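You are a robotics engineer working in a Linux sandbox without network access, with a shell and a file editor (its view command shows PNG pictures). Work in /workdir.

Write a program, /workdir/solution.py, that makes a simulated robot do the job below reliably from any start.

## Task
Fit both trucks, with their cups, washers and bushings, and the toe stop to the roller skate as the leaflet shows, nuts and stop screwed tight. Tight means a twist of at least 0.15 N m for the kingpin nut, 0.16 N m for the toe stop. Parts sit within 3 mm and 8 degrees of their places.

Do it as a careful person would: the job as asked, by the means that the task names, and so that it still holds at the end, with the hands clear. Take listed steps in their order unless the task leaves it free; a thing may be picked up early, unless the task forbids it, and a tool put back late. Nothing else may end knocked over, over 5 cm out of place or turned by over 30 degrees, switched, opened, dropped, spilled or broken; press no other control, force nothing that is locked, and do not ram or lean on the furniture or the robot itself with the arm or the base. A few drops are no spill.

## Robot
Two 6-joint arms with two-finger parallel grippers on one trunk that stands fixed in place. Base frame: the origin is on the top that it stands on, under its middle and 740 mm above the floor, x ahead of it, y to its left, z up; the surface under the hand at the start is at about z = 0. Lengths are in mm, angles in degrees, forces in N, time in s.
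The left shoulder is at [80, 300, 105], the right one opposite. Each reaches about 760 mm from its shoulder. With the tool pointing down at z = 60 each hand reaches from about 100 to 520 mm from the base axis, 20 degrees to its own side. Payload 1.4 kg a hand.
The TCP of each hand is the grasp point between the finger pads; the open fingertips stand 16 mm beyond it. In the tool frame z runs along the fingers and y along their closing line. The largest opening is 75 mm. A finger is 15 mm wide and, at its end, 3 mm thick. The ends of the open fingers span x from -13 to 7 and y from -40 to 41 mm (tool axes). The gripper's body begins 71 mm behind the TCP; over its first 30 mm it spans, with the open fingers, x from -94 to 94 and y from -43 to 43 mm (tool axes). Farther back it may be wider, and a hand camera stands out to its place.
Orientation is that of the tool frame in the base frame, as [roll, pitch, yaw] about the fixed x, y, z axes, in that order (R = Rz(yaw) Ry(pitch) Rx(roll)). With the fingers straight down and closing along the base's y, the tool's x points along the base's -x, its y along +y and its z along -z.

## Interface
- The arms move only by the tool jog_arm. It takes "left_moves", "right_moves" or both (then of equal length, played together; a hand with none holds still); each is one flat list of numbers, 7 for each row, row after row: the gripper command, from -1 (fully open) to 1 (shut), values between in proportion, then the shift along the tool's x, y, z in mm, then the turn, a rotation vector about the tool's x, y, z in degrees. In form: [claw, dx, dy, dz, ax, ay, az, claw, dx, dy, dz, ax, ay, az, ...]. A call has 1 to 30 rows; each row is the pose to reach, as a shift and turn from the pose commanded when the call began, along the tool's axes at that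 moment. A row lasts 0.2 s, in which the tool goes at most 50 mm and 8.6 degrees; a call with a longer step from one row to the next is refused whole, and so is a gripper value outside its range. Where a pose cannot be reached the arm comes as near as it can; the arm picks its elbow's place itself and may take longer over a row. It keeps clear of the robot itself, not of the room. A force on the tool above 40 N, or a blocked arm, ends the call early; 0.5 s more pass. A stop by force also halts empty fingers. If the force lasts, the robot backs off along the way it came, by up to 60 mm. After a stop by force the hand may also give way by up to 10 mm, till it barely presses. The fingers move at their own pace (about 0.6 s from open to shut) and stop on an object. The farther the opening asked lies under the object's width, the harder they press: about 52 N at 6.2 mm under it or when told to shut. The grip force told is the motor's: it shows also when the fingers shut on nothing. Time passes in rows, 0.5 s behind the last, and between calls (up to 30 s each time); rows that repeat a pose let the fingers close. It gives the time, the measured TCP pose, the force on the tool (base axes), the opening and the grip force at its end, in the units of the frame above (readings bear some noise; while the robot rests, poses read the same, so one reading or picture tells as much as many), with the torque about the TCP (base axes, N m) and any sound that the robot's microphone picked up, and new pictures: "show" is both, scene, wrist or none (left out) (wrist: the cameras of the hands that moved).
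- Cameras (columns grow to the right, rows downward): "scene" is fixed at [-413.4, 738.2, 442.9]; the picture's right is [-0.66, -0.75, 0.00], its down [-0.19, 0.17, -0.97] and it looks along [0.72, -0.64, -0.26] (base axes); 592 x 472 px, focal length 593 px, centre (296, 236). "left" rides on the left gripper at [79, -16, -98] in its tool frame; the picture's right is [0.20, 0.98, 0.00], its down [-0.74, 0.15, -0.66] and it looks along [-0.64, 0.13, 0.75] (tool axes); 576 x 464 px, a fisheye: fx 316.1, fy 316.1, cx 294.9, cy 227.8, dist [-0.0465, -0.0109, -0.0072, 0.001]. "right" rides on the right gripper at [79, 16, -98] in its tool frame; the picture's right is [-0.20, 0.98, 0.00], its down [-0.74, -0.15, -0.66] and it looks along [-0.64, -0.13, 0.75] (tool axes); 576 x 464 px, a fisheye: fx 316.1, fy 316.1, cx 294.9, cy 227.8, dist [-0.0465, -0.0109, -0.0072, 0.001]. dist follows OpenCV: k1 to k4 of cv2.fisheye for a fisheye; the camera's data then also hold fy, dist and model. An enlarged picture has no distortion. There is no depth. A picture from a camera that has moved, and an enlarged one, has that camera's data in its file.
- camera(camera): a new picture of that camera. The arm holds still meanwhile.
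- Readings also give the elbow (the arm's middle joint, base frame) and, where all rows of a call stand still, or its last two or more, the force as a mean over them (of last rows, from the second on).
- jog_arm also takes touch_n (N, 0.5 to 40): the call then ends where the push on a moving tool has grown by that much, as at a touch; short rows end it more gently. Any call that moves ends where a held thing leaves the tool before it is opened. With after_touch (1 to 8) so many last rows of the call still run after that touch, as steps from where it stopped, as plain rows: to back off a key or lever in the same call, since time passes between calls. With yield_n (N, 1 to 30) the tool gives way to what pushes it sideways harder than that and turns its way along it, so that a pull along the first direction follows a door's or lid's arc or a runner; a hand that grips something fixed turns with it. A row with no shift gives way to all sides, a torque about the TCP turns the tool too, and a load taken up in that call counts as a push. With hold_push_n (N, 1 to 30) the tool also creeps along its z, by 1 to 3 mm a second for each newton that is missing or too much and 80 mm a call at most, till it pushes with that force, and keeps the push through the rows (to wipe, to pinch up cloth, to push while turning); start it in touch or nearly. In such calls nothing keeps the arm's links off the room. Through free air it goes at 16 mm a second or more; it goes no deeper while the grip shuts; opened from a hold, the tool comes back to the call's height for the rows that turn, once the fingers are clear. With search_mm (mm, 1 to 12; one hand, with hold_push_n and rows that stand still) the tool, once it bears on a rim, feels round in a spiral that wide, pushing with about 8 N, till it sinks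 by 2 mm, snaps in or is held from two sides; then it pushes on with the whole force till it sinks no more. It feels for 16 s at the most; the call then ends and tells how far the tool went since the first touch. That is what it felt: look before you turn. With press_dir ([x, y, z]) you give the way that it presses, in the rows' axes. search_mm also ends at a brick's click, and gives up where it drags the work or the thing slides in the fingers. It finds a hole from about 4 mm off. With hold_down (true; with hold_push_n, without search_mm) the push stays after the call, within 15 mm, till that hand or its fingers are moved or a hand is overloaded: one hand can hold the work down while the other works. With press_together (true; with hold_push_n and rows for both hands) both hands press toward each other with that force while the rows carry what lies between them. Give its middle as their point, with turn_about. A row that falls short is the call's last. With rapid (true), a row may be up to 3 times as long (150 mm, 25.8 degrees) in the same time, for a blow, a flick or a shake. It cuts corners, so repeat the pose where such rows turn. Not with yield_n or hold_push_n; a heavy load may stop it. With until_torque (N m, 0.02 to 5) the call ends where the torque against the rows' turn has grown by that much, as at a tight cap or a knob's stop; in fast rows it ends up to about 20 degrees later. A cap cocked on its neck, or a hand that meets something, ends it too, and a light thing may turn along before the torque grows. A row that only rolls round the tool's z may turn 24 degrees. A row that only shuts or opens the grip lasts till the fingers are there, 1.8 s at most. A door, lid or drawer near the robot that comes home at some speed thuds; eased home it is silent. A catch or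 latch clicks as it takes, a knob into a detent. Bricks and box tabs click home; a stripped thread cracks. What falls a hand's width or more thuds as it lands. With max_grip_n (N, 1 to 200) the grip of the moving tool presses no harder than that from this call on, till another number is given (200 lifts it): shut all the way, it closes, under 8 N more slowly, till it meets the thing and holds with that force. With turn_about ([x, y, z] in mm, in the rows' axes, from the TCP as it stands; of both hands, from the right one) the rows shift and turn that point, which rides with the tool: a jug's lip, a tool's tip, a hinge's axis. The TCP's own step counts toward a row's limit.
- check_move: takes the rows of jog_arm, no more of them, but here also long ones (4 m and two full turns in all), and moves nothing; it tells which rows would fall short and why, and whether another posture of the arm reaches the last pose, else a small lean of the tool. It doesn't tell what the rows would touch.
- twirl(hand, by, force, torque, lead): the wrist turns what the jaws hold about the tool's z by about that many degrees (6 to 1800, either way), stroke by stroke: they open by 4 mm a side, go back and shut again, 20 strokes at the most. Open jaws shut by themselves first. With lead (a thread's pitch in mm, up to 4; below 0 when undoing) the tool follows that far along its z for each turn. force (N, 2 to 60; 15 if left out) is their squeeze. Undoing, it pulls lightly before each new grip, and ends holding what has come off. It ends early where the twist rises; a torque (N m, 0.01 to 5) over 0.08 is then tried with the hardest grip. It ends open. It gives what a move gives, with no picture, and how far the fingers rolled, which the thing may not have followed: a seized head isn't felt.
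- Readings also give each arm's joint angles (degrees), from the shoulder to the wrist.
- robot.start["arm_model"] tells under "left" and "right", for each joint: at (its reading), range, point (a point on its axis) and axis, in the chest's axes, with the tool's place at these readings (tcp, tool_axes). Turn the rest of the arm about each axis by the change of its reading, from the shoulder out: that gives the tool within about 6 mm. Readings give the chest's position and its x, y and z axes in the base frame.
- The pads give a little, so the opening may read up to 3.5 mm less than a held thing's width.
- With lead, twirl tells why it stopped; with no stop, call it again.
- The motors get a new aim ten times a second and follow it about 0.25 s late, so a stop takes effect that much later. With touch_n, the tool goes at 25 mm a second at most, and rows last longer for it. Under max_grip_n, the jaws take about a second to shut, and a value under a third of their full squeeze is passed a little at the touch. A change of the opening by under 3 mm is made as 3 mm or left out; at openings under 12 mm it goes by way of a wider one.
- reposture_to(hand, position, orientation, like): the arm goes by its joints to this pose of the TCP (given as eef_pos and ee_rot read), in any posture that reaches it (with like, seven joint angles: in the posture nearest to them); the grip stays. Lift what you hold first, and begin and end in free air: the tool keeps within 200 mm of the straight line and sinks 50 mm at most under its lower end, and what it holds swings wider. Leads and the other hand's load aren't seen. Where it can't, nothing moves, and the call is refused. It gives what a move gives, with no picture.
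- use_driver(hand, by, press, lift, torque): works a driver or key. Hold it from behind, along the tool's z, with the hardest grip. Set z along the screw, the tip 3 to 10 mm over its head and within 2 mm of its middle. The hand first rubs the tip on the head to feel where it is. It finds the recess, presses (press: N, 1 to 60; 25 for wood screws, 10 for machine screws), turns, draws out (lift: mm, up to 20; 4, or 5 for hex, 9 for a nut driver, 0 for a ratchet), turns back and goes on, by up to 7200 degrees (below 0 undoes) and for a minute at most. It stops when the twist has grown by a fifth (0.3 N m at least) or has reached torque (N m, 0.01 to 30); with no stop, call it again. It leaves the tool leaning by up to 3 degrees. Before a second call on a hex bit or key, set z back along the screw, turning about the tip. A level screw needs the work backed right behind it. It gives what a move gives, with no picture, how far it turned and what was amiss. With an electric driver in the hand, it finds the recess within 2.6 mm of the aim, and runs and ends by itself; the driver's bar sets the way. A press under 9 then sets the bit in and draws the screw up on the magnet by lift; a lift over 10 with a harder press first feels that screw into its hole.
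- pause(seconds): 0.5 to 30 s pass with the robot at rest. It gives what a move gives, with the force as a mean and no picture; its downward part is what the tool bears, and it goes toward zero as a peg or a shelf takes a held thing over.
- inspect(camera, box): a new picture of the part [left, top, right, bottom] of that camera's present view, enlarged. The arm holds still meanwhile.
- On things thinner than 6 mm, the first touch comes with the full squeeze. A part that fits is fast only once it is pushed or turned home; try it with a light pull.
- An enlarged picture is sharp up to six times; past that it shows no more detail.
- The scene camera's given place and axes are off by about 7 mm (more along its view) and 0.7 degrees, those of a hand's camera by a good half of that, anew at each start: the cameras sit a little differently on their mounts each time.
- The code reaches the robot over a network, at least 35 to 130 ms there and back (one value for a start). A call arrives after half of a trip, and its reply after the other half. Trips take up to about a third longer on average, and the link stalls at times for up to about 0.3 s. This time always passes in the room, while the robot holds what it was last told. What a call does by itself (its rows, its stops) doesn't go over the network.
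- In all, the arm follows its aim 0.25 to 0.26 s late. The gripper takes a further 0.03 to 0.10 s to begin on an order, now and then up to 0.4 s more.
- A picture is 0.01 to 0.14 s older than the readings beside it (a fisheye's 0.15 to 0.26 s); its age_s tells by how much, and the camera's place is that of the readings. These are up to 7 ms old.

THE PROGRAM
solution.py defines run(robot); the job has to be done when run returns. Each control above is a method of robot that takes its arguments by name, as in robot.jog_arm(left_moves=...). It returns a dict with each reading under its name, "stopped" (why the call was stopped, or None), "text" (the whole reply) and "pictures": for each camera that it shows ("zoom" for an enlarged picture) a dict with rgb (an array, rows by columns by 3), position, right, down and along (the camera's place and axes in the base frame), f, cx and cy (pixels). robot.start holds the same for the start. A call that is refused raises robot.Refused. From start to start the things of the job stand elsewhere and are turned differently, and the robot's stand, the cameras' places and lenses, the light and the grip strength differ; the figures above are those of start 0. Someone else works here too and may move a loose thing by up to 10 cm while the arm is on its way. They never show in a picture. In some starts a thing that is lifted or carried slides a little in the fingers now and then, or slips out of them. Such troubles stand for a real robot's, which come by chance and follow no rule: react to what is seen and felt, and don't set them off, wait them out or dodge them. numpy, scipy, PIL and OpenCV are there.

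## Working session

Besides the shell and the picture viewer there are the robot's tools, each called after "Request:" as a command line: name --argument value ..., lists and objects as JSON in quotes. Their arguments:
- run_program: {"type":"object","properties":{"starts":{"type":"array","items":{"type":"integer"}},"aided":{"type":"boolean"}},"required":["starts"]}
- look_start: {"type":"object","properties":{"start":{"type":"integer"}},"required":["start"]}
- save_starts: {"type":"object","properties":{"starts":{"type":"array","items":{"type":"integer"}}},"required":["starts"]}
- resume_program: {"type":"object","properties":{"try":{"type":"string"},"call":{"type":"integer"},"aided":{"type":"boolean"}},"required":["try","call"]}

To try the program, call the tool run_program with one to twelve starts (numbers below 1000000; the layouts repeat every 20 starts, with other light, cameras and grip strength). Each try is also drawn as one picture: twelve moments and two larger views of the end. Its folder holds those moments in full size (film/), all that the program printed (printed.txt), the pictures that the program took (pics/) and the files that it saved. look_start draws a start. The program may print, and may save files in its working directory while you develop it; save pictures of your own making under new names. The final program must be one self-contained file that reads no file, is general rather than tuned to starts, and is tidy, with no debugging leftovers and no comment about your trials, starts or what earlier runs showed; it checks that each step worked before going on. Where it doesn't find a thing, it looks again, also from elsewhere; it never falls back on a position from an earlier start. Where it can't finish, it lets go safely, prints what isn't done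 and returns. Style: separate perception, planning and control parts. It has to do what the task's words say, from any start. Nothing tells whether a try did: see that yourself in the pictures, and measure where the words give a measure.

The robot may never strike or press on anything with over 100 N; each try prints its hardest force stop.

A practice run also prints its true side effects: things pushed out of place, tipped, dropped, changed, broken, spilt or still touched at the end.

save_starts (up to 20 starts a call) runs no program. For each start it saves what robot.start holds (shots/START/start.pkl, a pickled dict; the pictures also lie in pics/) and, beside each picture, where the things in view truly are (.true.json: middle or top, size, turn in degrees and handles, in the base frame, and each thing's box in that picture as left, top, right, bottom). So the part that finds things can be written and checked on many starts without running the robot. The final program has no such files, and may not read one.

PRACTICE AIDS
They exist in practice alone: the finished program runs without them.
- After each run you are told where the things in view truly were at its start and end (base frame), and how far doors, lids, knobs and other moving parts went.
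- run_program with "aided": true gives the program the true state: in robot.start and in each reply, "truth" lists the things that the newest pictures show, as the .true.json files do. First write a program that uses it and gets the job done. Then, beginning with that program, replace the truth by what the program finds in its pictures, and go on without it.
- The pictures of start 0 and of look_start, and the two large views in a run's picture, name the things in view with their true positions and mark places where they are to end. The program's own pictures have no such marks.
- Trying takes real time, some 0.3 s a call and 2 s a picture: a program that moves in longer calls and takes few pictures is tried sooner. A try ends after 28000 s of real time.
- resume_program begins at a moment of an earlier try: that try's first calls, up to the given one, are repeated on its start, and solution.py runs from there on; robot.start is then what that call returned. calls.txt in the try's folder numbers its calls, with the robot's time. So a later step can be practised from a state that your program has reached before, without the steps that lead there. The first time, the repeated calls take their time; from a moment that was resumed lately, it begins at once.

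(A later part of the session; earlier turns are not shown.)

```bash
cd /workdir && sed -n 1772,2080p solution.py
```

```text
# ======================================================================================
# Control
# ======================================================================================

class Trouble(Exception):
    """A step didn't work."""


# A fit to a picture that shows too little can fail in its arithmetic. That counts as trouble, too.
MISHAPS = Trouble, ArithmeticError, IndexError, ValueError, cv2.error


class Rig:
    """Moves the arms and takes pictures."""

    RUN_UP = np.array([1.0, 0, 0, 0, 1.5, 1.5])

    def __init__(self, robot, world, planner):
        self.robot, self.world, self.planner = robot, world, planner

    def play(self, arm, postures, opening=None, **options):
        """Commands one posture a row; gives the reason for a stop, if there was one."""
        openings = np.minimum(np.broadcast_to(arm.opening if opening is None else opening, len(postures)), WIDE_OPEN)
        postures, arm.opening = np.array(postures), openings[-1]
        while len(postures):
            poses = forward(arm.side, postures[:30])
            twists = to_twist(inverse(arm.goal) @ poses)
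            count = int(np.cumprod(norm(twists[:, :3]) < 165).sum())
            rows = np.c_[1 - 2 * openings[:count] / WIDE_OPEN, twists[:count, 3:], twists[:count, :3]]
            try:
                reply = self.robot.jog_arm(**{arm.name + "_moves": rows.ravel().tolist()}, **options)
            except self.robot.Refused as refusal:
                return str(refusal)
            for step in np.diff([backward(arm.side, arm.goal), *postures[:count]], axis=0):
                arm.backlash = np.clip(arm.backlash + step / 0.35, -1, 1)
            for each in self.world.arms:
                each.read(reply)
            if reply["stopped"]:
                arm.goal = forward(arm.side, arm.q)
                return reply["stopped"]
            arm.goal, postures, openings = poses[count - 1], postures[count:], openings[count:]
            if "out of reach" in reply["text"]:
                arm.adrift = True
                if np.abs(backward(arm.side, arm.goal) - arm.q).max() > 2.5:
                    arm.goal = forward(arm.side, arm.q)
                    self.restart(arm)
                    return "out of reach"
        return None

    def restart(self, arm):
        """Makes sure of the commanded pose after the arm has fallen short of one."""
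        T = forward(arm.side, arm.q)
        angles = Rotation.from_matrix(T[:3, :3]).as_euler("xyz", degrees=True)
        with contextlib.suppress(self.robot.Refused):
            arm.read(self.robot.reposture_to(hand=arm.name, position=T[:3, 3].tolist(), orientation=angles.tolist()))
            arm.goal, arm.adrift = T, False

    @staticmethod
    def glide(arm, start, end):
        """Postures from start to end that begin and end gently and keep to the limits of a row."""
        for count in itertools.count(1):
            share = 0.5 - 0.5 * np.cos(np.linspace(0.4, np.pi - 0.4, count + 1)) / np.cos(0.4)
            postures = start + (end - start) * share[:, None]
            poses = forward(arm.side, postures)
            steps = to_twist(inverse(poses[:-1]) @ poses[1:])
            if norm(steps[:, :3]).max() < 8.2 and norm(steps[:, 3:]).max() < 46:
                return list(postures[1:])

    def follow(self, arm, waypoints, opening=None, **options):
        if slack(np.array(waypoints)).min() < -3:
            raise Trouble(f"the {arm.name} arm doesn't reach that far")
        waypoints = [backward(arm.side, arm.goal), *np.clip(waypoints, JOINT_LOW + 0.2, JOINT_HIGH - 0.2)]
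        stop = self.play(arm, sum((self.glide(arm, a, b) for a, b in zip(waypoints, waypoints[1:])), []),
                         opening, **options)
        if stop:
            raise Trouble(f"the {arm.name} arm was stopped: {stop}")

    def travel(self, arm, q, opening=None):
        """Goes to a posture, round whatever is in the way."""
        gap = opening or arm.gap
        if gap < arm.gap - 5:
            self.grip(arm, gap, 1)
        level = min(lowest(arm.true_pose(end), arm.hand(gap)) for end in (arm.q, q))
        space = self.planner.space(arm, gap, other=self.world.other(arm).q, clutter=np.clip(level - 3, 35, CLUTTER))
        routes = (space.route(arm.q, q, self.planner.rng, margin) for margin in (18, 12, 7) if slack(q) > 0)
        route = next(filter(None, routes), None)
        if route is None:
            raise Trouble(f"the {arm.name} arm has no way to go")
        self.follow(arm, route + [q], opening)
        if arm.adrift:
            self.restart(arm)

    def settle(self, arm, T, tolerance=0.55):
        """Brings the tool to a pose by the same run-up each time, so that friction and backlash repeat."""
        middle, low = arm.solve(np.array([raised(T, 3.2), T]))
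        high = low + 2.5 * (middle - low)
        for _ in range(4):
            self.follow(arm, np.array([high - self.RUN_UP] * 2 + [high] * 2 + [middle, low, low]) + arm.lag)
            arm.lag = np.clip(arm.lag + (low - arm.q) * (0.5 if arm.lag.any() else 1), -3, 3)
            if norm((arm.tool.T - T)[:2, 3]) < tolerance:
                break

    def trim(self, arm, T, tolerance=0.8):
        """Commands beyond a pose by as much as the tool stays short of it."""
        for _ in range(2):
            if norm((arm.tool.T - T)[:3, 3]) > tolerance:
                arm.lag = np.clip(backward(arm.side, arm.goal) - arm.q, -3, 3)
                self.follow(arm, [arm.solve(T) + arm.lag])

    def slide(self, arm, T, start, end, pace=4.0, way=EZ):
        """Moves straight between two heights over a pose, `pace` mm a row."""
        heights = np.linspace(start, end, int(abs(end - start) / pace) + 2)[1:]
        self.follow(arm, arm.solve(raised(T, heights[:, None], way)) + arm.lag)

    def rise(self, arm):
        """Lifts the hand until it is clear of the table and the skate, or as far as it goes."""
        heights, T, arm.lag = np.arange(0, 101, 10), arm.tool.T, np.zeros(6)
        poses = raised(T, heights[:, None])
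        reached = np.cumprod(slack(arm.solve(poses)) > 1) > 0
        gaps = np.where(reached, self.planner.space(arm, clutter=CLUTTER).hand_clearance(poses, 10.0), -np.inf)
        if gaps.argmax():
            self.slide(arm, T, 0, heights[gaps.argmax()], 8)

    def make_way(self, arm, postures):
        """Parks the other arm clear of these postures."""
        other = self.world.other(arm)
        parked, gap = self.planner.parking(other, np.vstack([postures, arm.q]))
        if gap < -4:
            raise Trouble(f"the {other.name} arm can't make way")
        if norm(other.q - parked) > 6:
            self.travel(other, parked)

    def grip(self, arm, opening, rows=3, **options):
        self.follow(arm, [backward(arm.side, arm.goal)] * rows, opening, **options)

    def picture(self, arm):
        return Picture(self.robot.camera(camera=arm.name)["pictures"][arm.name], arm.camera, arm.cast)

    def close_up(self, arm, centre, radius):
        """An enlarged picture of a sphere."""
        sight = apply(inverse(arm.camera.world), centre)
        half = np.clip(arm.lens.focal[0] * radius / norm(sight), 40, 200)
        middle = np.clip(arm.lens.pixels(sight), half, arm.lens.size - half)
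        corners = [int(v) for v in (*(middle - half), *(middle + half))]
        return Picture(self.robot.inspect(camera=arm.name, box=corners)["pictures"]["zoom"], arm.camera, arm.cast)


GROUND = np.stack(np.meshgrid(np.arange(-390, 371, 20), np.arange(-610, 591, 20), 15.0), -1).reshape(-1, 3)
GROUND = np.r_[GROUND, list(itertools.product((-30, -10, 10, 30), range(-100, 101, 20), [SKATE_TOP + 8]))]
PAINTS = {"pink": (STOP,), "yellow": (BUSHING,), "steel": (CUP, WASHER)}
LOOKALIKES = {STOP: (TRUCK,), BUSHING: (NUT,)}


class Scout:
    """Looks for the board and the parts.

    `interest` tells where on the GROUND it still pays to look, and `fallen` what kind may lie on the skate.
    """

    def __init__(self, world, planner, rig):
        self.world, self.planner, self.rig, self.fallen = world, planner, rig, None
        self.start_afresh(50)

    def start_afresh(self, spread_mm):
        self.interest = np.exp(-norm(np.maximum(np.abs(GROUND[:, :2]) - MAT_HALF - 20, 0)) / spread_mm)
        self.dismissed = []

    def find_board(self, start):
        world, rig = self.world, self.rig
        nominal = {arm: arm.camera.T for arm in world.arms}
        for arm in world.arms:
            world.find_mount(arm, [Picture(start["pictures"][arm.name], arm.camera)], nominal[arm])
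        for swing in (0, 12, -12):
            for arm in world.arms:
                rig.follow(arm, [OVERVIEW + (swing, 0, 0, 0, 0, 0)] * 2)
            pictures = {arm: rig.picture(arm) for arm in world.arms}
            if world.find_board(pictures) > 300:
                break
        else:
            raise Trouble("the board isn't to be seen")
        for arm, picture in pictures.items():
            world.find_cast(arm, picture)
            world.find_mount(arm, [rig.close_up(arm, arm.tool.T[:3, 3], 50), picture], nominal[arm])
            world.find_hand(arm, picture)
            world.find_cast(arm, picture)
        for arm, picture in pictures.items():
            self.notice(arm, picture)

    def look(self, arm):
        picture = self.rig.picture(arm)
        self.world.find_hand(arm, picture)
        self.notice(arm, picture)

    def search(self, found, views):
        """Looks round from up to so many places until found()."""
        for _ in range(views):
            if found():
                break
            options = [(*self.planner.searching(arm, GROUND, self.interest), arm) for arm in self.world.arms]
            q, gain, arm = max(options, key=lambda option: option[1])
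            if gain > 0:
                with contextlib.suppress(Trouble):
                    self.rig.travel(arm, q, WIDE_OPEN)
                    self.look(arm)
        return found()

    def suspect(self, place, spread_mm):
        self.interest = np.maximum(self.interest, np.exp(-norm((GROUND - place)[:, :2]) / spread_mm))

    def lose(self, part):
        self.suspect(part.centre, 120)
        self.world.parts.remove(part)
        self.dismissed = []
        if part.centre[2] > SKATE_TOP and (np.abs(part.centre[:2]) < (110, 180)).all():
            self.fallen = part.kind

    def notice(self, arm, picture):
        """Strikes off the parts that a picture shows to be gone, and looks closely at what is new in it."""
        world = self.world
        if self.fallen and world.missing(self.fallen) <= 0:
            self.fallen = None
        spotter = Spotter(world, picture, bool(self.fallen))
        if spotter.gone:
            for part in spotter.gone:
                self.lose(part)
            spotter = Spotter(world, picture, bool(self.fallen))
        self.interest *= 1 - 0.9 * world.view_quality(arm, [arm.camera.world], GROUND)[0]
        if world.missing(WASHER) > 0:
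            self.check_pegs(arm)
        for paint, kinds in PAINTS.items():
            if paint == "steel" and world.missing(*kinds) > 0:
                spotter = Spotter(world, picture, bool(self.fallen))
            for place, area in spotter.spots(paint):
                if any(part.covers(place) for part in world.parts):
                    continue
                axle, share = spotter.axle(place) if paint == "pink" else (None, 0)
                if share > 0.62:
                    view = self.rig.close_up(arm, axle[:3, 3], 100)
                    self.adopt(view, place, *identify_truck(world.scene(), view, axle))
                elif area < (2200 if paint == "pink" else 1100) and self.worth_a_look(place, kinds):
                    view = self.rig.close_up(arm, place, 45)
                    self.adopt(view, place, *identify_round(world.scene(), view, place, kinds))

    def worth_a_look(self, place, kinds):
        looks = sum(norm(place - other) < 20 for other in self.dismissed)
        if self.world.missing(*kinds, *LOOKALIKES.get(kinds[0], ())) > 0:
            return looks < (2 if CUP in kinds else 4)
        return looks < 1 and CUP not in kinds

    def check_pegs(self, arm):
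        places = np.array(WASHER_PEGS)[:, :3, 3] + EZ * 23.2
        for place, quality in zip(places, self.world.view_quality(arm, [arm.camera.world], places)[0]):
            if quality > 0.3 and not any(part.covers(place) for part in self.world.parts):
                if self.worth_a_look(place, PAINTS["steel"]):
                    view, guess = self.rig.close_up(arm, place, 35), Part(WASHER, shift(place))
                    self.adopt(view, place, *best_match(self.world.scene(), view, [guess], 8, (2, 2, 4, 1)))

    def adopt(self, view, place, part, support):
        if support < (0.5 if part.kind is WASHER else 0.42):
            self.dismissed.append(place)
            if part.kind not in PAINTS["steel"]:
                self.suspect(place, 30)
            return
        for other in self.world.loose(*KIT):
            if norm(other.centre - part.centre) < 12 or (other.kind is part.kind and other.covers(part.centre)):
                self.world.parts.remove(other)
        self.world.parts.append(part)
        self.classify(part, view)

    def classify(self, part, view):
        if part.kind in (NUT, BUSHING):
            part.nut_odds += nut_odds(self.world.scene(part), view, part)
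            self.world.sort_rings()

    def confirm(self, arm, part, afresh):
        """Fits a loose part from close by; raises Trouble if it isn't what and where it was thought to be."""
        world, kind, before = self.world, part.kind, part.frame.T
        if part not in world.parts:
            raise Trouble(f"a {kind.name} was moved")
        view = self.rig.close_up(arm, part.centre, 90 if kind is TRUCK else kind.radius + 24)
        part.doubt(*((3, 3, 4, 2) if kind is TRUCK else (1.5, 1.5, 4, 1)))
        support = world.find_part(part, [view], 8)
        if afresh and part.centre[2] < 60:
            scene = world.scene(part)
            other, rival = (identify_truck(scene, view, part.frame.T @ shift(AXLE[:3, 3])) if kind is TRUCK else
                            identify_round(scene, view, part.centre, [kind]))
            if rival > max(support + 0.04, 0.3):
                part.frame.T, support = nearest_twin(kind, other.frame.T, before), rival
        if support < (0.34 if afresh and kind in PAINTS["steel"] else 0.22):
            self.lose(part)
            raise Trouble(f"a {kind.name} was moved")
        self.classify(part, view)
        change = to_twist(inverse(before) @ part.frame.T)
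        if part.kind is not kind or norm(change[:3]) > 8 or norm(change[3:]) > 8:
            raise Trouble(f"a {kind.name} lies otherwise than it seemed")


SQUEEZE = {CUP: 25, WASHER: 25, BUSHING: 20, TRUCK: 200, NUT: 200, STOP: 25}
PITCH, TIGHT = 1.25, 0.24


class Fitter:
    """Takes parts, brings them to the skate and screws them on."""

    def __init__(self, robot):
        self.world = World(robot.start)
        self.planner = Planner(self.world)
```

```bash
cd /workdir && sed -n 1320,1772p solution.py
```

```text
# ======================================================================================
# Planning
# ======================================================================================

class Obstacles:
    """Boxes (pose, three half sizes) and upright drums (pose, radius and half height)."""

    def __init__(self, items):
        self.poses = np.array([T for T, _ in items])
        self.round = np.array([len(half) == 2 for _, half in items])
        self.half = np.array([(half[0], half[-2], half[-1]) for _, half in items], float)

    def _distances(self, points, which):
        T = self.poses[which]
        R = T[:, :3, :3]
        local = (points @ np.hstack(R)).reshape(points.shape[:-1] + (len(T), 3))
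        local = np.abs(local - np.einsum("ki,kij->kj", T[:, :3, 3], R))
        drum = self.round[which]
        local[..., drum, 0] = local[..., drum, 1] = norm(local[..., drum, :2])
        beyond = local - self.half[which]
        inside = np.minimum(beyond.max(-1), 0)
        beyond[..., drum, 1] = 0
        return norm(np.maximum(beyond, 0)) + inside

    def clearance(self, T, spheres, enough=40.0):
        """The gap between the obstacles and spheres that ride on each of the poses T (n, 4, 4)."""
        result = np.full(len(T), enough)
        for group in np.array_split(spheres, -(-len(spheres) // 24)):
            middle = group.mean(0, keepdims=True)
            bound = (norm(group[:, :3] - middle[:, :3]) + group[:, 3]).max()
            near = self._distances(place_beads(T, middle)[:, 0], slice(None)) - bound < result[:, None]
            for k in np.flatnonzero(near.any(0)):
                rows = near[:, k]
                gaps = self._distances(place_beads(T[rows], group), [k])[..., 0] - group[:, 3]
                result[rows] = np.minimum(result[rows], gaps.min(1))
        return result


class Space:
    """Where one arm, with its opening and its load, may go while the other stands still."""

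    def __init__(self, arm, obstacles, other=(), gap=None):
        self.arm, self.other, self.base = arm, other, arm.calibration.base
        fixed = MAST + [drum(shift(shoulder(-arm.side)), 64, -105, 50)]
        things = obstacles + [(self.base @ T, half) for T, half in fixed]
        self.things, self.obstacles = Obstacles(things), Obstacles(things + FLOORS)
        self.hand = arm.hand(gap)

    def hand_clearance(self, T, enough=40.0):
        return self.obstacles.clearance(T, self.hand, enough)

    def arm_gaps(self, q):
        """The gaps of the links to the room, and of the whole arm to itself and the other arm, one kind a row."""
        links = [self.base @ T for T in link_poses(self.arm.side, q)[:5]] + [self.arm.true_pose(q)]
        groups = LINK_BEADS + [coarse(self.hand)]
        centres = [place_beads(T, group) for T, group in zip(links, groups)]

        def apart(i, others, radii):
            squares = ((centres[i] ** 2).sum(-1)[..., None] + (others ** 2).sum(-1)[..., None, :]
                       - 2 * centres[i] @ np.swapaxes(others, -1, -2))
            return (np.sqrt(np.abs(squares)) - groups[i][:, 3:] - radii).min((1, 2))

        gaps = [self.obstacles.clearance(links[i], groups[i]) for i in (1, 2, 3, 4)]
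        gaps += [apart(i, centres[k], groups[k][:, 3]) + 4 for i, k in ((5, 0), (5, 1), (3, 0), (4, 0))]
        if len(self.other):
            gaps += [apart(i, self.other[:, :3], self.other[:, 3]) - 12 for i in (1, 2, 3, 4, 5)]
        return np.array(gaps)

    def gaps(self, q):
        return np.vstack([self.hand_clearance(self.arm.true_pose(q)), self.arm_gaps(q)])

    def clearance(self, q):
        return self.gaps(q).min(0)

    def route(self, start, goal, rng, margin):
        """Joint waypoints from start to goal, found by growing paths from both ends, or None.

        Near the ends, gaps may be as narrow as they are there.
        """
        ends = np.array([start, goal])
        spots, gaps = forward(self.arm.side, ends)[:, :3, 3], self.gaps(ends)
        if gaps[:, 1].min() < -5:
            return None

        def free(a, b):
            q = np.linspace(a, b, int(np.abs((b - a) * [1, 1, 1, 0.6, 0.5, 0.3]).max() / 1.5) + 2)
            away = norm(forward(self.arm.side, q)[:, None, :3, 3] - spots)
            wanted = np.maximum(gaps[:, None] + 0.15 * away, np.minimum(gaps[:, None] + 0.5 * away, 0)) - 1.5
            return (self.gaps(q) > np.minimum(wanted.min(-1), margin)).all()

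        if free(start, goal):
            return [goal]
        scale = rng.uniform(0.2, 1, (600, 1)) * [35, 35, 40, 35, 30, 40]
        vias = start + (goal - start) * rng.uniform(0, 1, (600, 1)) + rng.standard_normal((600, 6)) * scale
        vias = vias[(slack(vias) > 3) & (vias[:, 2] > 30)]
        vias = vias[self.clearance(vias) > margin + 8]
        trees = [[start]], [[goal]]
        for via in vias[np.argsort(norm(vias - start) + norm(vias - goal))]:
            paths = []
            for tree in trees:
                near = sorted(tree[1:], key=lambda path: norm(path[-1] - via) + 15 * len(path))[:2]
                paths.append(next((path + [via] for path in tree[:1] + near if free(path[-1], via)), None))
                tree += filter(None, paths[-1:])
            if all(paths):
                return paths[0][1:] + paths[1][-2::-1]
        return None


class Seat:
    """Where a part is to end. Over its `pose`, the part first meets the skate at the height `entry`
    and is let go at the height `release`."""

    def __init__(self, name, kind, base, height, entry, release):
        self.name, self.kind, self.pose = name, kind, base @ shift(EZ * height)
        self.entry, self.release = entry - height, release - height
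        self.threaded = kind in (NUT, STOP)

    def at(self, height):
        return shift(EZ * height) @ self.pose


def seats():
    """The leaflet's steps, in their order."""
    axles = [pin @ turn(EZ * yaw) for pin, yaw in zip(PINS, (90, -90))]
    layers = [("cup", CUP, SOCKETS, 7.9, SOCKET_TOP + 7.9, 7.4),
              ("lower washer", WASHER, PINS, 5.2, PIN_TOP + 1.2, 30),
              ("lower bushing", BUSHING, PINS, 12.4, PIN_TOP + 6, 30),
              ("truck", TRUCK, axles, 21, PIN_TOP + 2.6, 20),
              ("upper bushing", BUSHING, PINS, 29.6, PIN_TOP + 6, 44),
              ("upper washer", WASHER, PINS, 36.8, PIN_TOP + 1.2, 45),
              ("nut", NUT, PINS, 43.5, PIN_TOP + 5.5, 48.1)]
    return [Seat(f"{end} {name}", kind, base, *heights) for name, kind, bases, *heights in layers
            for end, base in zip(("rear", "front"), bases)] + [Seat("toe stop", STOP, BOSS, 29.1, BOSS_TOP + 19, 31.1)]


LEANS = np.array([-75, -60, -45, -30, -15, 0, 12, 22, 28, 34, 40, 46, 53, 62, 75, 88])
BEARINGS = np.arange(-180, 180, 6)
LIFT, LOW_LIFT, NUDGE, CUP_TWIST = 85.0, 52.0, 60.0, 48
OVERVIEW = np.array([0, -30, 110, 84, 85, 0.0])
PARKINGS = np.array([(swing, *bends, 90, 0.0) for swing in (-10, -30, -55, -80, -110)
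                     for bends in ((0, 95, 75), (-30, 110, 75), (-35, 85, 60), (20, 55, 70))])


class Grip:
    """The tool's pose in a part's frame. The pads are over `spot`, and the fingertips as low as it is."""

    def __init__(self, spot, bearing, lean, width, cost, roll=0):
        T = pose(aim(bearing, lean, roll)) @ shift(-PAD)
        self.pose = shift(spot - EZ * place_beads(T, TIP_CORNERS)[..., 2:].min(-2)) @ T
        self.lean, self.width, self.cost = lean, width, cost


@functools.cache
def grips(kind):
    """The ways to hold a part, cheapest first. Round parts take these turned about z as well."""
    if kind is TRUCK:
        found = [Grip((x, 0, -4), 180, lean, 15, abs(lean - 58) / 20)
                 for lean, x in ((44, 41.8), (50, 41.7), (56, 41.5), (64, 41.1), (75, 40.3), (88, 39))]
        found += [Grip((x, 0, z), 0, -lean, 15, 3)
                  for lean, x, z in ((55, 37.5, -9), (65, 39, -8), (75, 40.5, -3), (88, 39.5, -3))]
        found += [Grip((38.3, 0, -1), bearing, sign * lean, 15, 3)
                  for lean in (100, 110, 120) for bearing, sign in ((180, 1), (0, -1))]
        found += [Grip((27.6, 0, 3.6), bearing, lean, 23, 1 + abs(lean - 38) / 20)
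                  for lean in LEANS[abs(LEANS) < 50] for bearing in (-90, 90)]
        found += [Grip((1.5, 0, -9), bearing, sign * lean, 26, 6)
                  for lean in range(10, 81, 10) for bearing, sign in ((0, 1), (180, -1))]
    else:
        found = [Grip((x, 0, kind.grip_floor + z), 0, lean, 2 * kind.radius, (abs(x) + z) / 3 + abs(lean - 38) / 20)
                 for lean in LEANS for x, z in ((0, 0), (0, 2), (-3, 0), (3, 0))]
        if kind is WASHER:
            found += [Grip((0, 0, -0.7), 0, lean, 24, 2 + abs(lean - 30) / 20 + 5 * (abs(lean) > 42)) for lean in LEANS]
        if not kind.two_sided:
            found += [Grip((0, 0, kind.half - 12), 0, lean, 2 * kind.radius, 4) for lean in range(120, 241, 15)]
        if kind is not STOP:
            found += [Grip((0, 0, 0), 0, 90, 2 * kind.half, 5, roll) for roll in (-90, 90)]
    return sorted(found, key=lambda grip: grip.cost)


class Hold:
    """A way for an arm to take or leave a part whose `pose` is turned so that the grip applies to it.

    The hand comes down from the height `lift`, and `then` is the hold at which it will let go.
    """

    def __init__(self, cost=np.inf, arm=None, pose=None, grip=None, opening=None, lift=None, then=None):
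        self.cost, self.arm, self.pose, self.grip = cost, arm, pose, grip
        self.opening, self.lift, self.then = opening, lift, then

    def __lt__(self, other):
        return self.cost < other.cost

    def __bool__(self):
        return self.arm is not None


def spins(kind, degrees=BEARINGS):
    return ORIGIN[None] if kind is TRUCK else pose(rot(np.asarray(degrees)[:, None] * EZ))


def swings(cost):
    """How far one can turn clockwise from each of BEARINGS before the cost is infinite."""
    angles = np.full(len(cost), -6)
    for i in np.tile(np.flatnonzero(np.isfinite(cost)), 2):
        angles[i] = angles[i - 1] + 6
    return angles


def raised(T, height, way=EZ):
    return shift(way * height) @ T


def way_out(T):
    """The most upward direction that is square to the line on which the fingers close."""
    closing = T[..., :3, 1]
    return unit(EZ - closing * closing[..., 2:])


class Planner:
    """Chooses grips, postures and viewpoints, shunning holds like those that have `failed`."""

    def __init__(self, world):
        self.world, self.rng = world, np.random.default_rng(0)
        self.failed = []

    def space(self, arm, gap=None, target=None, at=None, other=None, clutter=0.0, parts=True):
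        """`target` is a part that the fingers may touch, put `at` a pose; `other` are postures of the other arm;
        things not yet seen may lie anywhere up to the height `clutter`."""
        obstacles = FIXTURES + [slab(ORIGIN, (-700, -900, -50), (500, 900, clutter))] * bool(clutter)
        for part in self.world.parts:
            if part is target:
                obstacles += [(at @ T, half) for T, half in part.kind.guards if at is not None]
            elif not part.frame.parent and (parts or part.seat):
                obstacles += [(part.frame.T @ T, half) for T, half in part.kind.bulk]
        return Space(arm, obstacles, () if other is None else self.world.other(arm).body(other), gap)

    @staticmethod
    def strain(space, stages, leeway=0.0):
        """What it costs to take the tool through poses of shape (stages, choices, 4, 4); infinite where it can't."""
        stages = np.array(stages)
        cost, ends = np.full(stages.shape[1], np.inf), stages[[0, -1]]
        alive = np.flatnonzero(slack(backward(space.arm.side, inverse(space.base) @ ends)).min(0) > -3)
        if len(alive):
            gaps = space.hand_clearance(stages[:, alive].reshape(-1, 4, 4), 2.0)
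            alive = alive[gaps.reshape(len(stages), -1).min(0) > 0.3 - leeway]
        if len(alive):
            T = ends[:, alive].reshape(-1, 4, 4)
            q = space.arm.solve(T, 2)
            room, gaps = slack(q), space.arm_gaps(q).min(0)
            each = ramp(room, 13, 3) + ramp(gaps, 20, 3) + 3 * ramp(gaps, 12, 3)
            each += 2 * ramp(space.things.clearance(T, space.hand, 10.0), 10, 0)
            each += ramp(space.arm.side * (space.base[1, 3] - T[:, 1, 3]), 0, 150)
            cost[alive] = np.where((room > 4.5 - leeway) & (gaps > 4 - leeway), each, np.inf).reshape(2, -1).sum(0)
        return cost

    def placing(self, arm, in_part, width, seat, leeway=0.0):
        """How best to bring a part to its seat with the tool at the pose `in_part`."""
        space = self.space(arm, parts=False)
        space.hand = hand_beads(arm.side, width + 6)
        poses = seat.pose @ spins(seat.kind)
        stages = [raised(poses @ in_part, height) for height in (seat.release, seat.entry, seat.entry + 18)]
        cost = self.strain(space, stages, leeway)
        if seat.threaded:
            cost = np.where(swings(cost) >= 24, cost / 2 + 80 / np.clip(swings(cost), 1, 90), np.inf)
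        else:
            cost = np.where(swings(cost) >= CUP_TWIST * (seat.kind is CUP), cost, np.inf)
            cost += np.abs(arm.solve(poses @ in_part)[:, 4] - 90) / 30
        return Hold(cost.min(), arm, poses[cost.argmin()]) if np.isfinite(cost.min()) else Hold()

    def swing(self, arm, seat, T, opening):
        """For the tool's pose T at a seat, turned by each of BEARINGS, how far it can swing clockwise."""
        space = self.space(arm, parts=False)
        space.hand = hand_beads(arm.side, opening)
        poses = seat.pose @ spins(seat.kind) @ inverse(seat.pose) @ T
        return swings(self.strain(space, [raised(poses, h) for h in (0, 8)], -0.7)), poses

    def screwing(self, seat):
        """The longest stroke at a seat that can be entered halfway: its angle, the arm, and the tool's first pose."""
        options = []
        for arm, lean in itertools.product(self.world.arms, (46, 52, 58)):
            grip = Grip((0, 0, seat.kind.grip_floor), 0, lean, 2 * seat.kind.radius, 0)
            angles, poses = self.swing(arm, seat, seat.pose @ grip.pose, grip.width + 13)
            angle = min(angles.max(), 114)
            first = angles.argmax() - (angles.max() - angle) // 12
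            if slack(arm.solve(raised(poses[first - angle // 12], 40))) < 3:
                angle = 0
            merit = angle + angles.max() / 10 - abs(lean - 52) + self.rng.uniform(0, 10 * len(self.failed))
            options.append((merit, angle, arm, poses[first]))
        return max(options, key=lambda option: option[0])[1:]

    def holding(self, space, kind, T, grip, limit=np.inf):
        """The cheapest way, under a limit, to have the fingers round a part that lies at T."""
        faces = [T @ turn(EX * flip) for flip in (0, 180)[:1 + kind.two_sided]]
        poses = np.concatenate([T @ spins(kind, np.arctan2(T[2, 1], T[2, 0]) / DEG + BEARINGS[::2]) for T in faces])
        tools = poses @ grip.pose
        level = (np.abs(tools[:, 2, 1]) < 0.55) & (tools[:, 2, 2] < -0.3)
        poses, tools, best = poses[level], tools[level], Hold(limit)
        low = LIFT if kind is TRUCK and T[2, 2] > 0.7 else LOW_LIFT
        for margin, lift, extra in ((14, LIFT, 0), (10, low, 1.2), (7, low, 2)):
            if len(tools) and grip.cost + extra < best.cost:
                space.hand = hand_beads(space.arm.side, grip.width + margin)
                cost = self.strain(space, [raised(tools, h, way_out(tools)) for h in (0, 6, 12, 20, 35, 50, lift)])
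                cost += 6 * np.abs(tools[:, 2, 1]) + grip.cost + extra
                for hold in self.failed:
                    apart = norm(to_twist(inverse(hold.pose @ hold.grip.pose) @ tools))
                    cost += 3 * (hold.arm is space.arm) * ramp(apart, 60, 0)
                best = min(best, Hold(cost.min(), space.arm, poses[cost.argmin()], grip, grip.width + margin, lift))
        return best or Hold()

    def still_free(self, hold, part, T):
        """Whether the hand can still go down to the pose T round a part that has been measured anew."""
        space = self.space(hold.arm, hold.opening, part, part.frame.T)
        poses = raised(T, np.arange(0, hold.lift, 8)[:, None], way_out(T))
        return space.things.clearance(poses, space.hand).min() > -2

    def fits_at(self, arm, seat, T):
        """Whether the hand has room to come down to a seat with the pose T."""
        space = self.space(arm, parts=False)
        space.hand = hand_beads(arm.side, arm.gap)
        return np.isfinite(self.strain(space, [raised(T[None], h) for h in (seat.release, seat.entry + 10)], 4)[0])

    def picking(self, part, T, onward):
        """The cheapest way to take a part from the pose T, where `onward(arm, grip)` is the hold that follows."""
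        best = Hold()
        for arm in self.world.arms:
            space = self.space(arm, target=part, at=T)
            for grip in grips(part.kind):
                then = grip.cost < best.cost and onward(arm, grip)
                hold = then and self.holding(space, part.kind, T, grip, best.cost - then.cost)
                if hold:
                    best, hold.then, hold.cost = hold, then, hold.cost + then.cost
        return best

    def rests(self, part, side=0):
        """Poses, in no order, in which a part can lie on free and even ground; on one side only, if given."""
        kind, count = part.kind, 1500
        places = self.rng.uniform((-200, -450, 0), (110, 450, 0), (count, 3))
        places[:, 2] = floor_level(places)
        if kind is TRUCK:
            halfway = [(58, 38)] if part.axis[2] < 0.3 else [(-5, 31)] if part.frame.world[2, 0] < -0.5 else []
            lying = np.array([shift(EZ * height) @ turn(-EY * tilt) @ shift(-AXLE[:3, 3])
                              for tilt, height in [(26, 27)] + halfway])
        else:
            dipping = unit(EX - EZ / 4)
            axes = {WASHER: [EZ], STOP: [EX, dipping, dipping, -EZ]}.get(kind, [EZ, EX, dipping])
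            lying = np.array([pose(rot_onto(EZ, axis), EZ * kind.drop(axis)) for axis in axes])
        poses = pose(rot(self.rng.uniform(0, 360, (count, 1)) * EZ), places) @ lying[np.arange(count) % len(lying)]
        around = place_beads(poses, kind.beads)[:, :, None] + 35 * heading(np.arange(0, 360, 45))
        even = (floor_level(around) == places[:, 2, None, None]).all((1, 2)) & (places[:, 1] * side > -60)
        room = self.space(self.world.arms[0], target=part).things.clearance(poses, kind.beads)
        return poses[even & (room > (10 if kind is TRUCK else 25))]

    def leaving(self, arm, part, grip, T):
        return self.holding(self.space(arm, target=part, at=T), part.kind, T, grip)

    def detour(self, part, seat, to_seat):
        """A way to move a part to where it is easier to take; failing that, to turn it as far as may be."""
        takes = sorted(filter(None, (self.leaving(arm, part, grip, part.frame.T)
                                     for arm in self.world.arms for grip in grips(part.kind))))
        takes = list({(take.arm, take.grip.lean, take.grip.pose[:3, 1].round().tobytes()): take
                      for take in takes[::-1]}.values())
        found, rests = [], self.rests(part, np.sign(seat.pose[1, 3]) * (part.kind is TRUCK))[:150]

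        def moves(T, extra):
            leaves = ((take, self.leaving(take.arm, part, take.grip, T)) for take in takes)
            return min((Hold(take.cost + leave.cost + extra, take.arm, take.pose, take.grip, take.opening, take.lift,
                             leave) for take, leave in leaves if leave), default=Hold())

        for T in rests:
            onward = takes and len(found) < 6 and self.picking(part, T, to_seat)
            found += filter(None, [onward and moves(T, onward.cost)])
        if not found:
            for T in rests[:30]:
                turned = norm(rotvec(T[:3, :3].T @ part.frame.T[:3, :3])) * (part.kind is TRUCK)
                found.append(moves(T, 400 - turned - 50 * T[2, 2]))
        return min(filter(None, found), default=Hold())

    def fetching(self, parts, seat):
        """The part to take and the hold for it. The hold that follows is at the seat if it has no grip."""
        to_seat = functools.cache(lambda arm, grip: self.placing(arm, grip.pose, grip.width, seat))
        options = [(self.picking(part, part.frame.T, to_seat), part) for part in parts]
        for part in parts:
            if min(hold for hold, _ in options).cost > (14 if part is parts[0] else 100):
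                options.append((self.detour(part, seat, to_seat), part))
        return min(options, key=lambda option: option[0])[::-1]

    def nudging(self, part):
        """A hold beside a part from which the fingertips can push it, along the hold's x, to where it has more room."""
        draws, best = self.rng.uniform(0, (360, 360, 45, 360), (6000, 4)), Hold()
        targets = self.rng.choice(place_beads(part.frame.T, part.kind.beads[:2]), len(draws))
        poses = pose(rot(draws[:, :1] * EZ), targets)
        path = np.array([raised(part.frame.T, NUDGE * share, poses[:, :3, 0]) for share in (0.4, 0.7, 1)])
        places, spot = path[..., :3, 3], (-part.kind.beads[0, 3] - 14, 0, 2 if part.kind is WASHER else -2.5)
        bases = apply(self.world.calibration.base, np.array([shoulder(-1), shoulder(1)]))
        room = self.space(self.world.arms[0], target=part).things.clearance(path.reshape(-1, 4, 4), part.kind.beads)
        reach, wanted = norm((places[-1, :, None] - bases)[..., :2]).min(1), 300 if part.kind is TRUCK else 170
        from_skate = norm(np.maximum(np.abs(places[-1, :, :2]) - (0, 70), 0))
        worth = room.reshape(3, -1).mean(0) / 5 + from_skate.clip(0, wanted - 70) / 8
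        worth += (reach.clip(0, wanted) - reach.clip(380, None)) / 8
        worth[(floor_level(places) > floor_level(part.centre)).any(0)] = -np.inf
        tools = poses @ Grip(spot, *draws.T[1:3], 0, 0, draws[:, 3]).pose
        stages = np.array([raised(tools, NUDGE * share, poses[:, :3, 0]) for share in np.linspace(0, 1, 5)])
        stages = [*stages[::-1], *[raised(stages[-1], height) for height in (25, LOW_LIFT)]]
        for arm in self.world.arms:
            cost = self.strain(self.space(arm, 6), [raised(tools, height) for height in (0, 25, LOW_LIFT)])
            cost += self.strain(self.space(arm, 6, part), stages)
            cost += draws[:, 2] / 20 - worth
            i = cost.argmin()
            best = min(best, Hold(cost[i], arm, poses[i], Grip(spot, *draws[i, 1:3], 6, 0, draws[i, 3]), 6, LOW_LIFT))
        return best

    def viewpoints(self, space, target, elevations, distances, count=4000):
        """Free postures in which the arm's camera has the target beside its fingers, and the camera's poses."""
        arm, draw = space.arm, lambda low, high: self.rng.uniform(low, high, (count, 1))
        R = rot(draw(0, 360) * EZ) @ rot((90 + draw(*elevations)) * EY)
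        eyes = target - R[:, :, 2] * draw(*distances)
        cameras = pose(R @ rot(draw(0, 360) * EZ) @ rot(draw(-18, 18) * EY - draw(17, 26) * EX), eyes)
        T = cameras @ inverse(arm.camera.T)
        chosen = np.flatnonzero(slack(backward(arm.side, inverse(space.base) @ T)) > 3)[:300]
        if not len(chosen):
            return np.zeros((0, 6)), cameras[:0]
        q = arm.solve(T[chosen])
        free = (slack(q) > 3) & (space.clearance(q) > 18)
        return q[free], cameras[chosen][free]

    def parking(self, arm, worker_postures):
        """The posture that best keeps an arm out of the other's way, and the gap that it leaves."""
        gaps = np.minimum(self.space(arm, other=worker_postures, clutter=CLUTTER).clearance(PARKINGS), 25)
        return PARKINGS[(gaps > gaps.max() - 2).argmax()], gaps.max()

    def searching(self, arm, points, interest):
        """The posture, high over whatever may lie about, that shows the most of interest, and how much that is."""
        space = self.space(arm, WIDE_OPEN, other=self.world.other(arm).q, clutter=CLUTTER)
        likely = points[self.rng.choice(len(points), 4000, p=interest / interest.sum())]
        q, cameras = self.viewpoints(space, likely, (30, 90), (230, 420))
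        if not len(q):
            return None, 0.0
        gains = self.world.view_quality(arm, cameras, likely[:300]).mean(1) / (1 + norm(q - arm.q) / 400)
        return q[gains.argmax()], gains.max()

    def watching(self, arm, worker_postures, scene, spots, across):
        """A posture from which the arm sees these spots, as nearly square to `across` as it can."""
        target = spots.mean(0)
        space = self.space(arm, WIDE_OPEN, other=worker_postures, clutter=CLUTTER)
        q, cameras = self.viewpoints(space, target, (8, 40), (150, 250), 8000)
        solids, costs = solids_of(scene), []
        for eye in cameras[:, :3, 3]:
            depth, which = cast_rays(solids, eye, unit(spots - eye))
            hidden = depth < norm(spots - eye) - [22 * (solids[i][0].paint != "finger") for i in which]
            sight = unit(target - eye)
            costs.append(8 * hidden.mean() + 4 * (unit(sight[:2]) @ unit(across[:2])) ** 2 + 3 * abs(sight[2] + 0.35)
                         + norm(target - eye) / 100)
        return q[np.argmin(costs)] if costs else None
```

```bash
cd /workdir && for f in dev/rec.py dev/hooks.py dev/trace.py dev/load.py dev/cp.py dev/viz.py; do echo "#### $f"; cat $f; done; wc -l dev/*; ls runs/027_start316/pics | head -20; head -30 runs/027_start316/calls.txt; cat runs/027_start316/pics/*zoom.json | head -c 700
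```

```text
#### dev/rec.py


import pickle as _pk, time as _tm, traceback as _tb, os as _os
np.set_printoptions(precision=2,suppress=True,linewidth=200)
_T0=_tm.time()
class Rec:
    me=None
    def __init__(s,robot):
        s._r=robot;s.start=robot.start;s.Refused=robot.Refused;s.n=0;s.f=open('log.pkl','wb');s.t=0;s.truth={};Rec.me=s;s.tag=None;s._put('start',{},robot.start)
    def _put(s,name,kw,r):
        if isinstance(r,dict):
            s.t=r.get('time_s',s.t);s.truth=r.get('truth',s.truth);true_board()
            r=dict(r,pictures={c:dict(p,rgb=cv2.imencode('.png',p['rgb'],[cv2.IMWRITE_PNG_COMPRESSION,1])[1] if KEEP else (p['rgb'].shape,int(p['rgb'].astype(np.int64).sum()))) for c,p in (r.get('pictures') or {}).items()})
        _pk.dump(dict(n=s.n,name=name,kw=kw,r=r,tag=s.tag),s.f);s.f.flush()
    def __getattr__(s,name):
        def call(**kw):
            s.n+=1
            try: r=getattr(s._r,name)(**kw)
            except s.Refused as e:
                s._put(name,kw,str(e));note('REFUSED',name,e);raise
            s._put(name,kw,r);return r
        return call
KEEP=False
NMAX=18
def note(*a):
    with open('notes.txt','a') as f: print('[%d %.0fs %.0f]'%(Rec.me.n,Rec.me.t,_tm.time()-_T0),*a,file=f)
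#### dev/hooks.py


def _ov(o):
    im=o.picture.rgb.clip(0,255).astype(np.uint8).copy();hits=getattr(o,'hits',np.ones(len(o.uv)))
    for u,a,h,w in zip(o.uv,o.along,hits,o.weight):
        if w>0: cv2.line(im,tuple(((u-a*1.2)*16).astype(int).tolist()),tuple(((u+a*1.2)*16).astype(int).tolist()),(0,255,255) if h>0.3 else (255,0,0),1,cv2.LINE_AA,4)
    return im
_fit0=Fit.__init__
def _fit1(s,*a,**k):
    _fit0(s,*a,**k);Fit.last=s
Fit.__init__=_fit1
def snap(name):
    for i,o in enumerate(Fit.last.outlines): cv2.imwrite('ov_%04d_%s%d.jpg'%(Rec.me.n,name,i),_ov(o)[::-1,::-1,::-1])
class _P(_pk.Pickler):
    def persistent_id(s,o):
        if isinstance(o,Kind): return 'K'+o.name
        if isinstance(o,type) and globals().get(o.__name__) is o and o.__module__==Kind.__module__: return 'C'+o.__name__
        if isinstance(o,Rec): return 'R'
class _U(_pk.Unpickler):
    def persistent_load(s,i):
        if i=='R': return Rec.me
        return globals()[i[1:]] if i[0]=='C' else {k.name:k for k in (CUP,WASHER,BUSHING,NUT,STOP,TRUCK)}[i[1:]]
def checkpoint(o):
    with open('cp_%04d.pkl'%Rec.me.n,'wb') as f: _P(f).dump((Rec.me.n,o))
def restore(run,n):
    import glob
    Rec.me.n,o=_U(open(glob.glob('/workdir/runs/%03d_*/cp_%04d.pkl'%(run,n))[0],'rb')).load();return o
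NAMES={'pivot cup':CUP,'cushion washer':WASHER,'yellow bushing':BUSHING,'kingpin nut':NUT,'toe stop':STOP,'skate truck':TRUCK}
BOARD=[np.zeros(3)]
def truth_near(part):
    c=apply(part.frame.world,(13.5,0,0) if part.kind is TRUCK else (0,0,0));C=[t for t in Rec.me.truth if NAMES.get(t['name']) is part.kind]
    if not C: return None
    t=min(C,key=lambda t:norm(t['centre']-BOARD[0]-c));return 'est',c,'tilt %.1f'%angle_between(part.axis,EZ),'truth',t['centre']-BOARD[0],t['tilt'],t['yaw']
BOARDS=np.array([(318,18),(318,-82),(368,18),(368,-32),(368,68),(368,18),(368,-32),(318,118),(318,18),(368,68),(368,-82),(318,18),(368,-32),(368,-32),(368,-82),(318,-32),(318,18),(318,18),(318,-82),(268,-32)])
def true_board():
    W=[t['centre'] for t in Rec.me.truth if t['name']=='cushion washer']
    if not BOARD[0].any() and len(W)==4: BOARD[0]=np.r_[np.mean(W,0)[:2]+(95,0),0.]
    return BOARD[0]

_rd0=Arm.read
def _rd1(s,r): s.force=np.array(r[s.name+'_ft_force']);_rd0(s,r)
Arm.read=_rd1
#### dev/trace.py


def _wrap(cls,name,before=None,after=None):
    f=getattr(cls,name)
    def g(s,*a,**k):
        c=before(s,*a,**k) if before else None
        r=f(s,*a,**k)
        if after: after(r,c,s,*a,**k)
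        return r
    setattr(cls,name,g)
def _v(x,n=1): return '('+','.join(('%.*f'%(n,v)) for v in np.ravel(x))+')'
def _p(part): return '%s%s t%.0f'%(part.kind.name[:3],_v(part.centre),angle_between(part.axis,EZ))
def _tr(part):
    c=apply(part.frame.world,(13.5,0,0) if part.kind is TRUCK else (0,0,0));C=[t for t in Rec.me.truth if t['name'] in NAMES]
    C=[t for t in C if NAMES[t['name']] is part.kind] if c[2]>100 else C
    if not C: return ''
    t=min(C,key=lambda t:norm(t['centre']-BOARD[0]-c));return 'TRUE %s%s t%d'%(NAMES[t['name']].name[:3],_v(t['centre']-BOARD[0]-c,0),t['tilt'])
def _board(r,c,s,*a):
    o=inverse(s.world.calibration.base)[:2,3];BOARD[0]=np.r_[BOARDS[norm(BOARDS-o).argmin()],0.];note('BOARD',_v(o),*[_v(a.camera.T[:3,3]) for a in s.world.arms])
def true_board(): pass
_wrap(World,'find_board',after=lambda r,c,s,*a:BOARD.__setitem__(0,np.r_[BOARDS[norm(BOARDS+s.calibration.origin[:2,3]).argmin()],0.]))
_wrap(Scout,'find_board',after=_board)
_wrap(World,'find_hand',lambda s,a,p:a.tool.T,lambda r,c,s,a,p:(snap('hand'),note(' hand',a.name[0],r,_v(to_twist(inverse(c)@a.tool.T)))))
_wrap(Scout,'adopt',after=lambda r,c,s,v,pl,part,sup:(cv2.imwrite('ov_%04d_id.jpg'%Rec.me.n,_ov(Outline(v,s.world.scene(part)+[(part.kind.shape,part.frame)],[part.frame]))[::-1,::-1,::-1]),note(' found' if part in s.world.parts else ' reject','%.2f'%sup,_p(part),_v(part.nut_odds,0),_tr(part))))
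_wrap(Scout,'lose',lambda s,p:note('LOSE',_p(p)))
_wrap(World,'find_part',after=lambda r,c,s,p,*a:(snap('part'),note(' part %.2f'%r,_p(p),_tr(p))))
_wrap(World,'find_skate',lambda s,a,p,sc:(a.tool.T,s.calibration.cov),lambda r,c,s,a,p,sc:(r and c[1] is s.calibration.cov) or (snap('miss'+a.name[0]),note(' WIDE',a.name[0],r,'%.2f'%Fit.last.support(s.skate),_v((a.tool.T-c[0])[:3,3]))))
_wrap(World,'find_at_skate',lambda s,p,*a:p.frame.T,lambda r,c,s,p,pics,sw,g:(snap('sk'),note(' seen',_v(list(r.values()),2),_v([Fit.last.support(s.skate,v) for v in range(len(r))],1),_p(p),'d',_v((p.frame.T-c)[:3,3]),_tr(p))))
def _learn(s,side,q,b,seen,cov):
    with open('learn.pkl','ab') as f: _pk.dump((Rec.me.n,side,q,b,seen,cov,s.expect(side,q,b)[::2],s.origin),f)
_wrap(Calibration,'learn',_learn)
def _tw(r,c,s,a,w,*x,**k):
    if any(f.name=='twist_in' for f in _tb.extract_stack()[-4:]): note(' twist',_v(a.held.centre),'lag',_v(w[-1]-a.q),'F',_v(a.force,0),'M %.2f'%a.torque[2])
_wrap(Rig,'follow',after=_tw)
_wrap(Fitter,'pick',lambda s,p,h:note('PICK',_p(p),h.arm.name,'cost %.1f lean %d w%d o%d'%(h.cost,h.grip.lean,h.grip.width,h.opening),'DETOUR '+_v(h.then.pose[:3,3],0) if h.then.grip else ''),lambda r,c,s,p,h:note(' held %.1f'%h.arm.gap,_v(to_twist(p.frame.T@h.grip.pose)),_v(p.nut_odds,0)))
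_wrap(Fitter,'let_go',lambda s,a,o:note(' letgo',_p(a.held),'F',_v(a.force,0),a.gap))
_wrap(Fitter,'stroke',after=lambda r,c,s,a,seat,T,an,f=None:note(' stroke','%.2f'%(f or 0),an,'%.0f'%-rotvec(a.tool.T[:3,:3]@T[:3,:3].T)[2],'F',_v(a.force,0),'M %.2f'%a.torque[2],a.gap))
_wrap(Fitter,'fit',lambda s,seat:(checkpoint(s),note('STEP',seat.name)))
_wrap(Fitter,'tighten',lambda s,p:(checkpoint(s),note('TIGHTEN')))
_wrap(Fitter,'nudge',lambda s,p:note('NUDGE',_p(p)))
MISHAPS=Trouble,
_NT=[0]
def _trouble(s,m):
    note('TROUBLE',m,*[f.name for f in _tb.extract_stack()[-8:-1] if f.name!='g'][-4:]);_NT[0]+=1
    assert _NT[0]<NMAX and not _os.path.exists('/workdir/STOP'),'enough'
Trouble.__init__=_trouble
_run=run
def run(robot):
    try: _run(Rec(robot));note('END')
    except Exception: note('CRASH',_tb.format_exc()[-1200:])
#### dev/load.py
import pickle,glob,sys,time,json,os
sys.path.insert(0,'/workdir')
from mont import mont
np.set_printoptions(precision=2,suppress=True,linewidth=200)
class LazyPic(dict):
    def __getitem__(s,k):
        return cv2.imread(dict.__getitem__(s,'file'))[...,::-1].copy() if k=='rgb' else dict.__getitem__(s,k)
def rundir(r): return glob.glob('/workdir/runs/%03d_*'%r)[0] if isinstance(r,int) else r
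def load(r):
    d=rundir(r);L=[]
    with open(d+'/log.pkl','rb') as f:
        while True:
            try: L.append(pickle.load(f))
            except EOFError: break
    if isinstance(L[0],list): L=[dict(e,r=dict(e['r'],pictures=e['pics'])) for e in L[0] if 'pics' in e]
    F={c:sorted(glob.glob(d+'/pics/*_%s.png'%c),key=lambda f:int(os.path.basename(f).split('_')[0])) for c in ('left','right','scene','zoom')}
    for e in L[::-1]:
        if isinstance(e['r'],dict):
            for c,p in list(e['r']['pictures'].items()): e['r']['pictures'][c]=LazyPic(p,file=F[c].pop() if F[c] else None)
    return L
def campose(p): return pose(Rotation.from_matrix(np.array([p['right'],p['down'],p['along']]).T).as_matrix(),p['position'])
def readpose(r,h): return pose(Rotation.from_euler('xyz',r[h+'_ee_rot'],degrees=True).as_matrix(),r[h+'_eef_pos'])
#### dev/cp.py
exec(open('/workdir/env.py').read());exec(open('/workdir/dev/rec.py').read());exec(open('/workdir/dev/hooks.py').read())
class _R: n=0;t=0;truth=[]
Rec.me=_R()
def note(*a): print(*a)
#### dev/viz.py
def overlay(o,scale=1):
    im=cv2.resize(o.picture.rgb.clip(0,255).astype(np.uint8),None,fx=scale,fy=scale,interpolation=cv2.INTER_CUBIC)
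    hits=getattr(o,'hits',np.ones(len(o.uv)))
    for u,a,h,w in zip(o.uv,o.along,hits,o.weight):
        if w==0: continue
        p=(u+0.5)*scale-0.5
        cv2.line(im,tuple(((p-a*1.2*scale)*16).astype(int).tolist()),tuple(((p+a*1.2*scale)*16).astype(int).tolist()),(0,255,255) if h>0.3 else (255,0,0),1,cv2.LINE_AA,4)
    return im
def rectify(pic,T,xr,yr,ppm=8,grid=5,gamma=1):
    xs=np.arange(xr[0],xr[1],1/ppm);ys=np.arange(yr[1],yr[0],-1/ppm);G=np.stack(np.broadcast_arrays(xs[None],ys[:,None],0.),-1)
    im=((pic.sample(pic.project(apply(T,G))).clip(0,255)/255)**gamma*255).astype(np.uint8);o=im.copy()
    for x in range(-(-xr[0]//grid)*grid,xr[1],grid):
        u=int((x-xr[0])*ppm);cv2.line(o,(u,0),(u,9999),(255,0,0) if x==0 else (0,90,255),1)
        if x%(2*grid)==0: cv2.putText(im,str(x),(u+2,12),0,.4,(255,0,0),1);cv2.putText(o,str(x),(u+2,12),0,.4,(255,0,0),1)
    for y in range(-(-yr[0]//grid)*grid,yr[1],grid):
        v=int((yr[1]-y)*ppm);cv2.line(o,(0,v),(9999,v),(255,0,0) if y==0 else (0,90,255),1)
        if y%(2*grid)==0: cv2.putText(im,str(y),(2,v-2),0,.4,(255,0,0),1);cv2.putText(o,str(y),(2,v-2),0,.4,(255,0,0),1)
    return (im*.65+o*.35).astype(np.uint8)
  113 dev/base0.py
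   40 dev/bundle.py
    4 dev/cp.py
    4 dev/ed.py
   51 dev/explore.py
   30 dev/fake.py
   10 dev/goals.py
   42 dev/hooks.py
    9 dev/lag.py
   22 dev/load.py
   26 dev/rec.py
   50 dev/trace.py
   18 dev/viz.py
   10 dev/zoo.py
  429 total
000_left.json
000_left.png
000_right.json
000_right.png
000_scene.json
000_scene.png
003_left.json
003_left.png
004_right.json
004_right.png
005_zoom.json
005_zoom.png
007_zoom.json
007_zoom.png
008_zoom.json
008_zoom.png
009_zoom.json
009_zoom.png
010_zoom.json
010_zoom.png
1 2.6 s jog_arm
2 4.8 s jog_arm
3 4.8 s camera
4 4.9 s camera
5 5.0 s inspect
6 5.4 s inspect
7 5.8 s inspect
8 6.0 s inspect
9 6.2 s inspect
10 8.2 s inspect
11 8.5 s inspect
12 8.9 s inspect
13 9.4 s inspect
14 10.3 s inspect
15 11.0 s inspect
16 11.9 s inspect
17 12.1 s inspect
18 12.2 s inspect
19 12.9 s inspect
20 13.6 s inspect
21 14.1 s inspect
22 14.8 s inspect
23 15.3 s inspect
24 15.8 s inspect
25 16.5 s inspect
26 17.1 s inspect
27 17.9 s inspect
28 18.7 s inspect
29 23.2 s jog_arm
30 23.3 s camera
{"position": [101.7, 277.2, 266.1], "right": [-0.1746, 0.9754, -0.1341], "down": [0.5303, 0.2079, 0.8219], "along": [0.8296, 0.0723, -0.5536], "f": 593.6, "cx": 269.6, "cy": 282.2, "age_s": 0.183}{"position": [102.3, -279.8, 267.9], "right": [0.1694, 0.9764, 0.1339], "down": [0.5347, -0.2052, 0.8198], "along": [0.828, -0.0673, -0.5568], "f": 621.0, "cx": 303.3, "cy": 318.8, "age_s": 0.24}{"position": [101.7, 277.2, 266.1], "right": [-0.1746, 0.9754, -0.1341], "down": [0.5303, 0.2079, 0.8219], "along": [0.8296, 0.0724, -0.5536], "f": 1396.8, "cx": -44.8, "cy": 1116.2, "age_s": 0.167}{"position": [101.7, 277.2, 266.1], "right": [-0.1746, 0.9754, -0.1341], "down": [0.5303, 0.2079, 0.8219], "alo
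```

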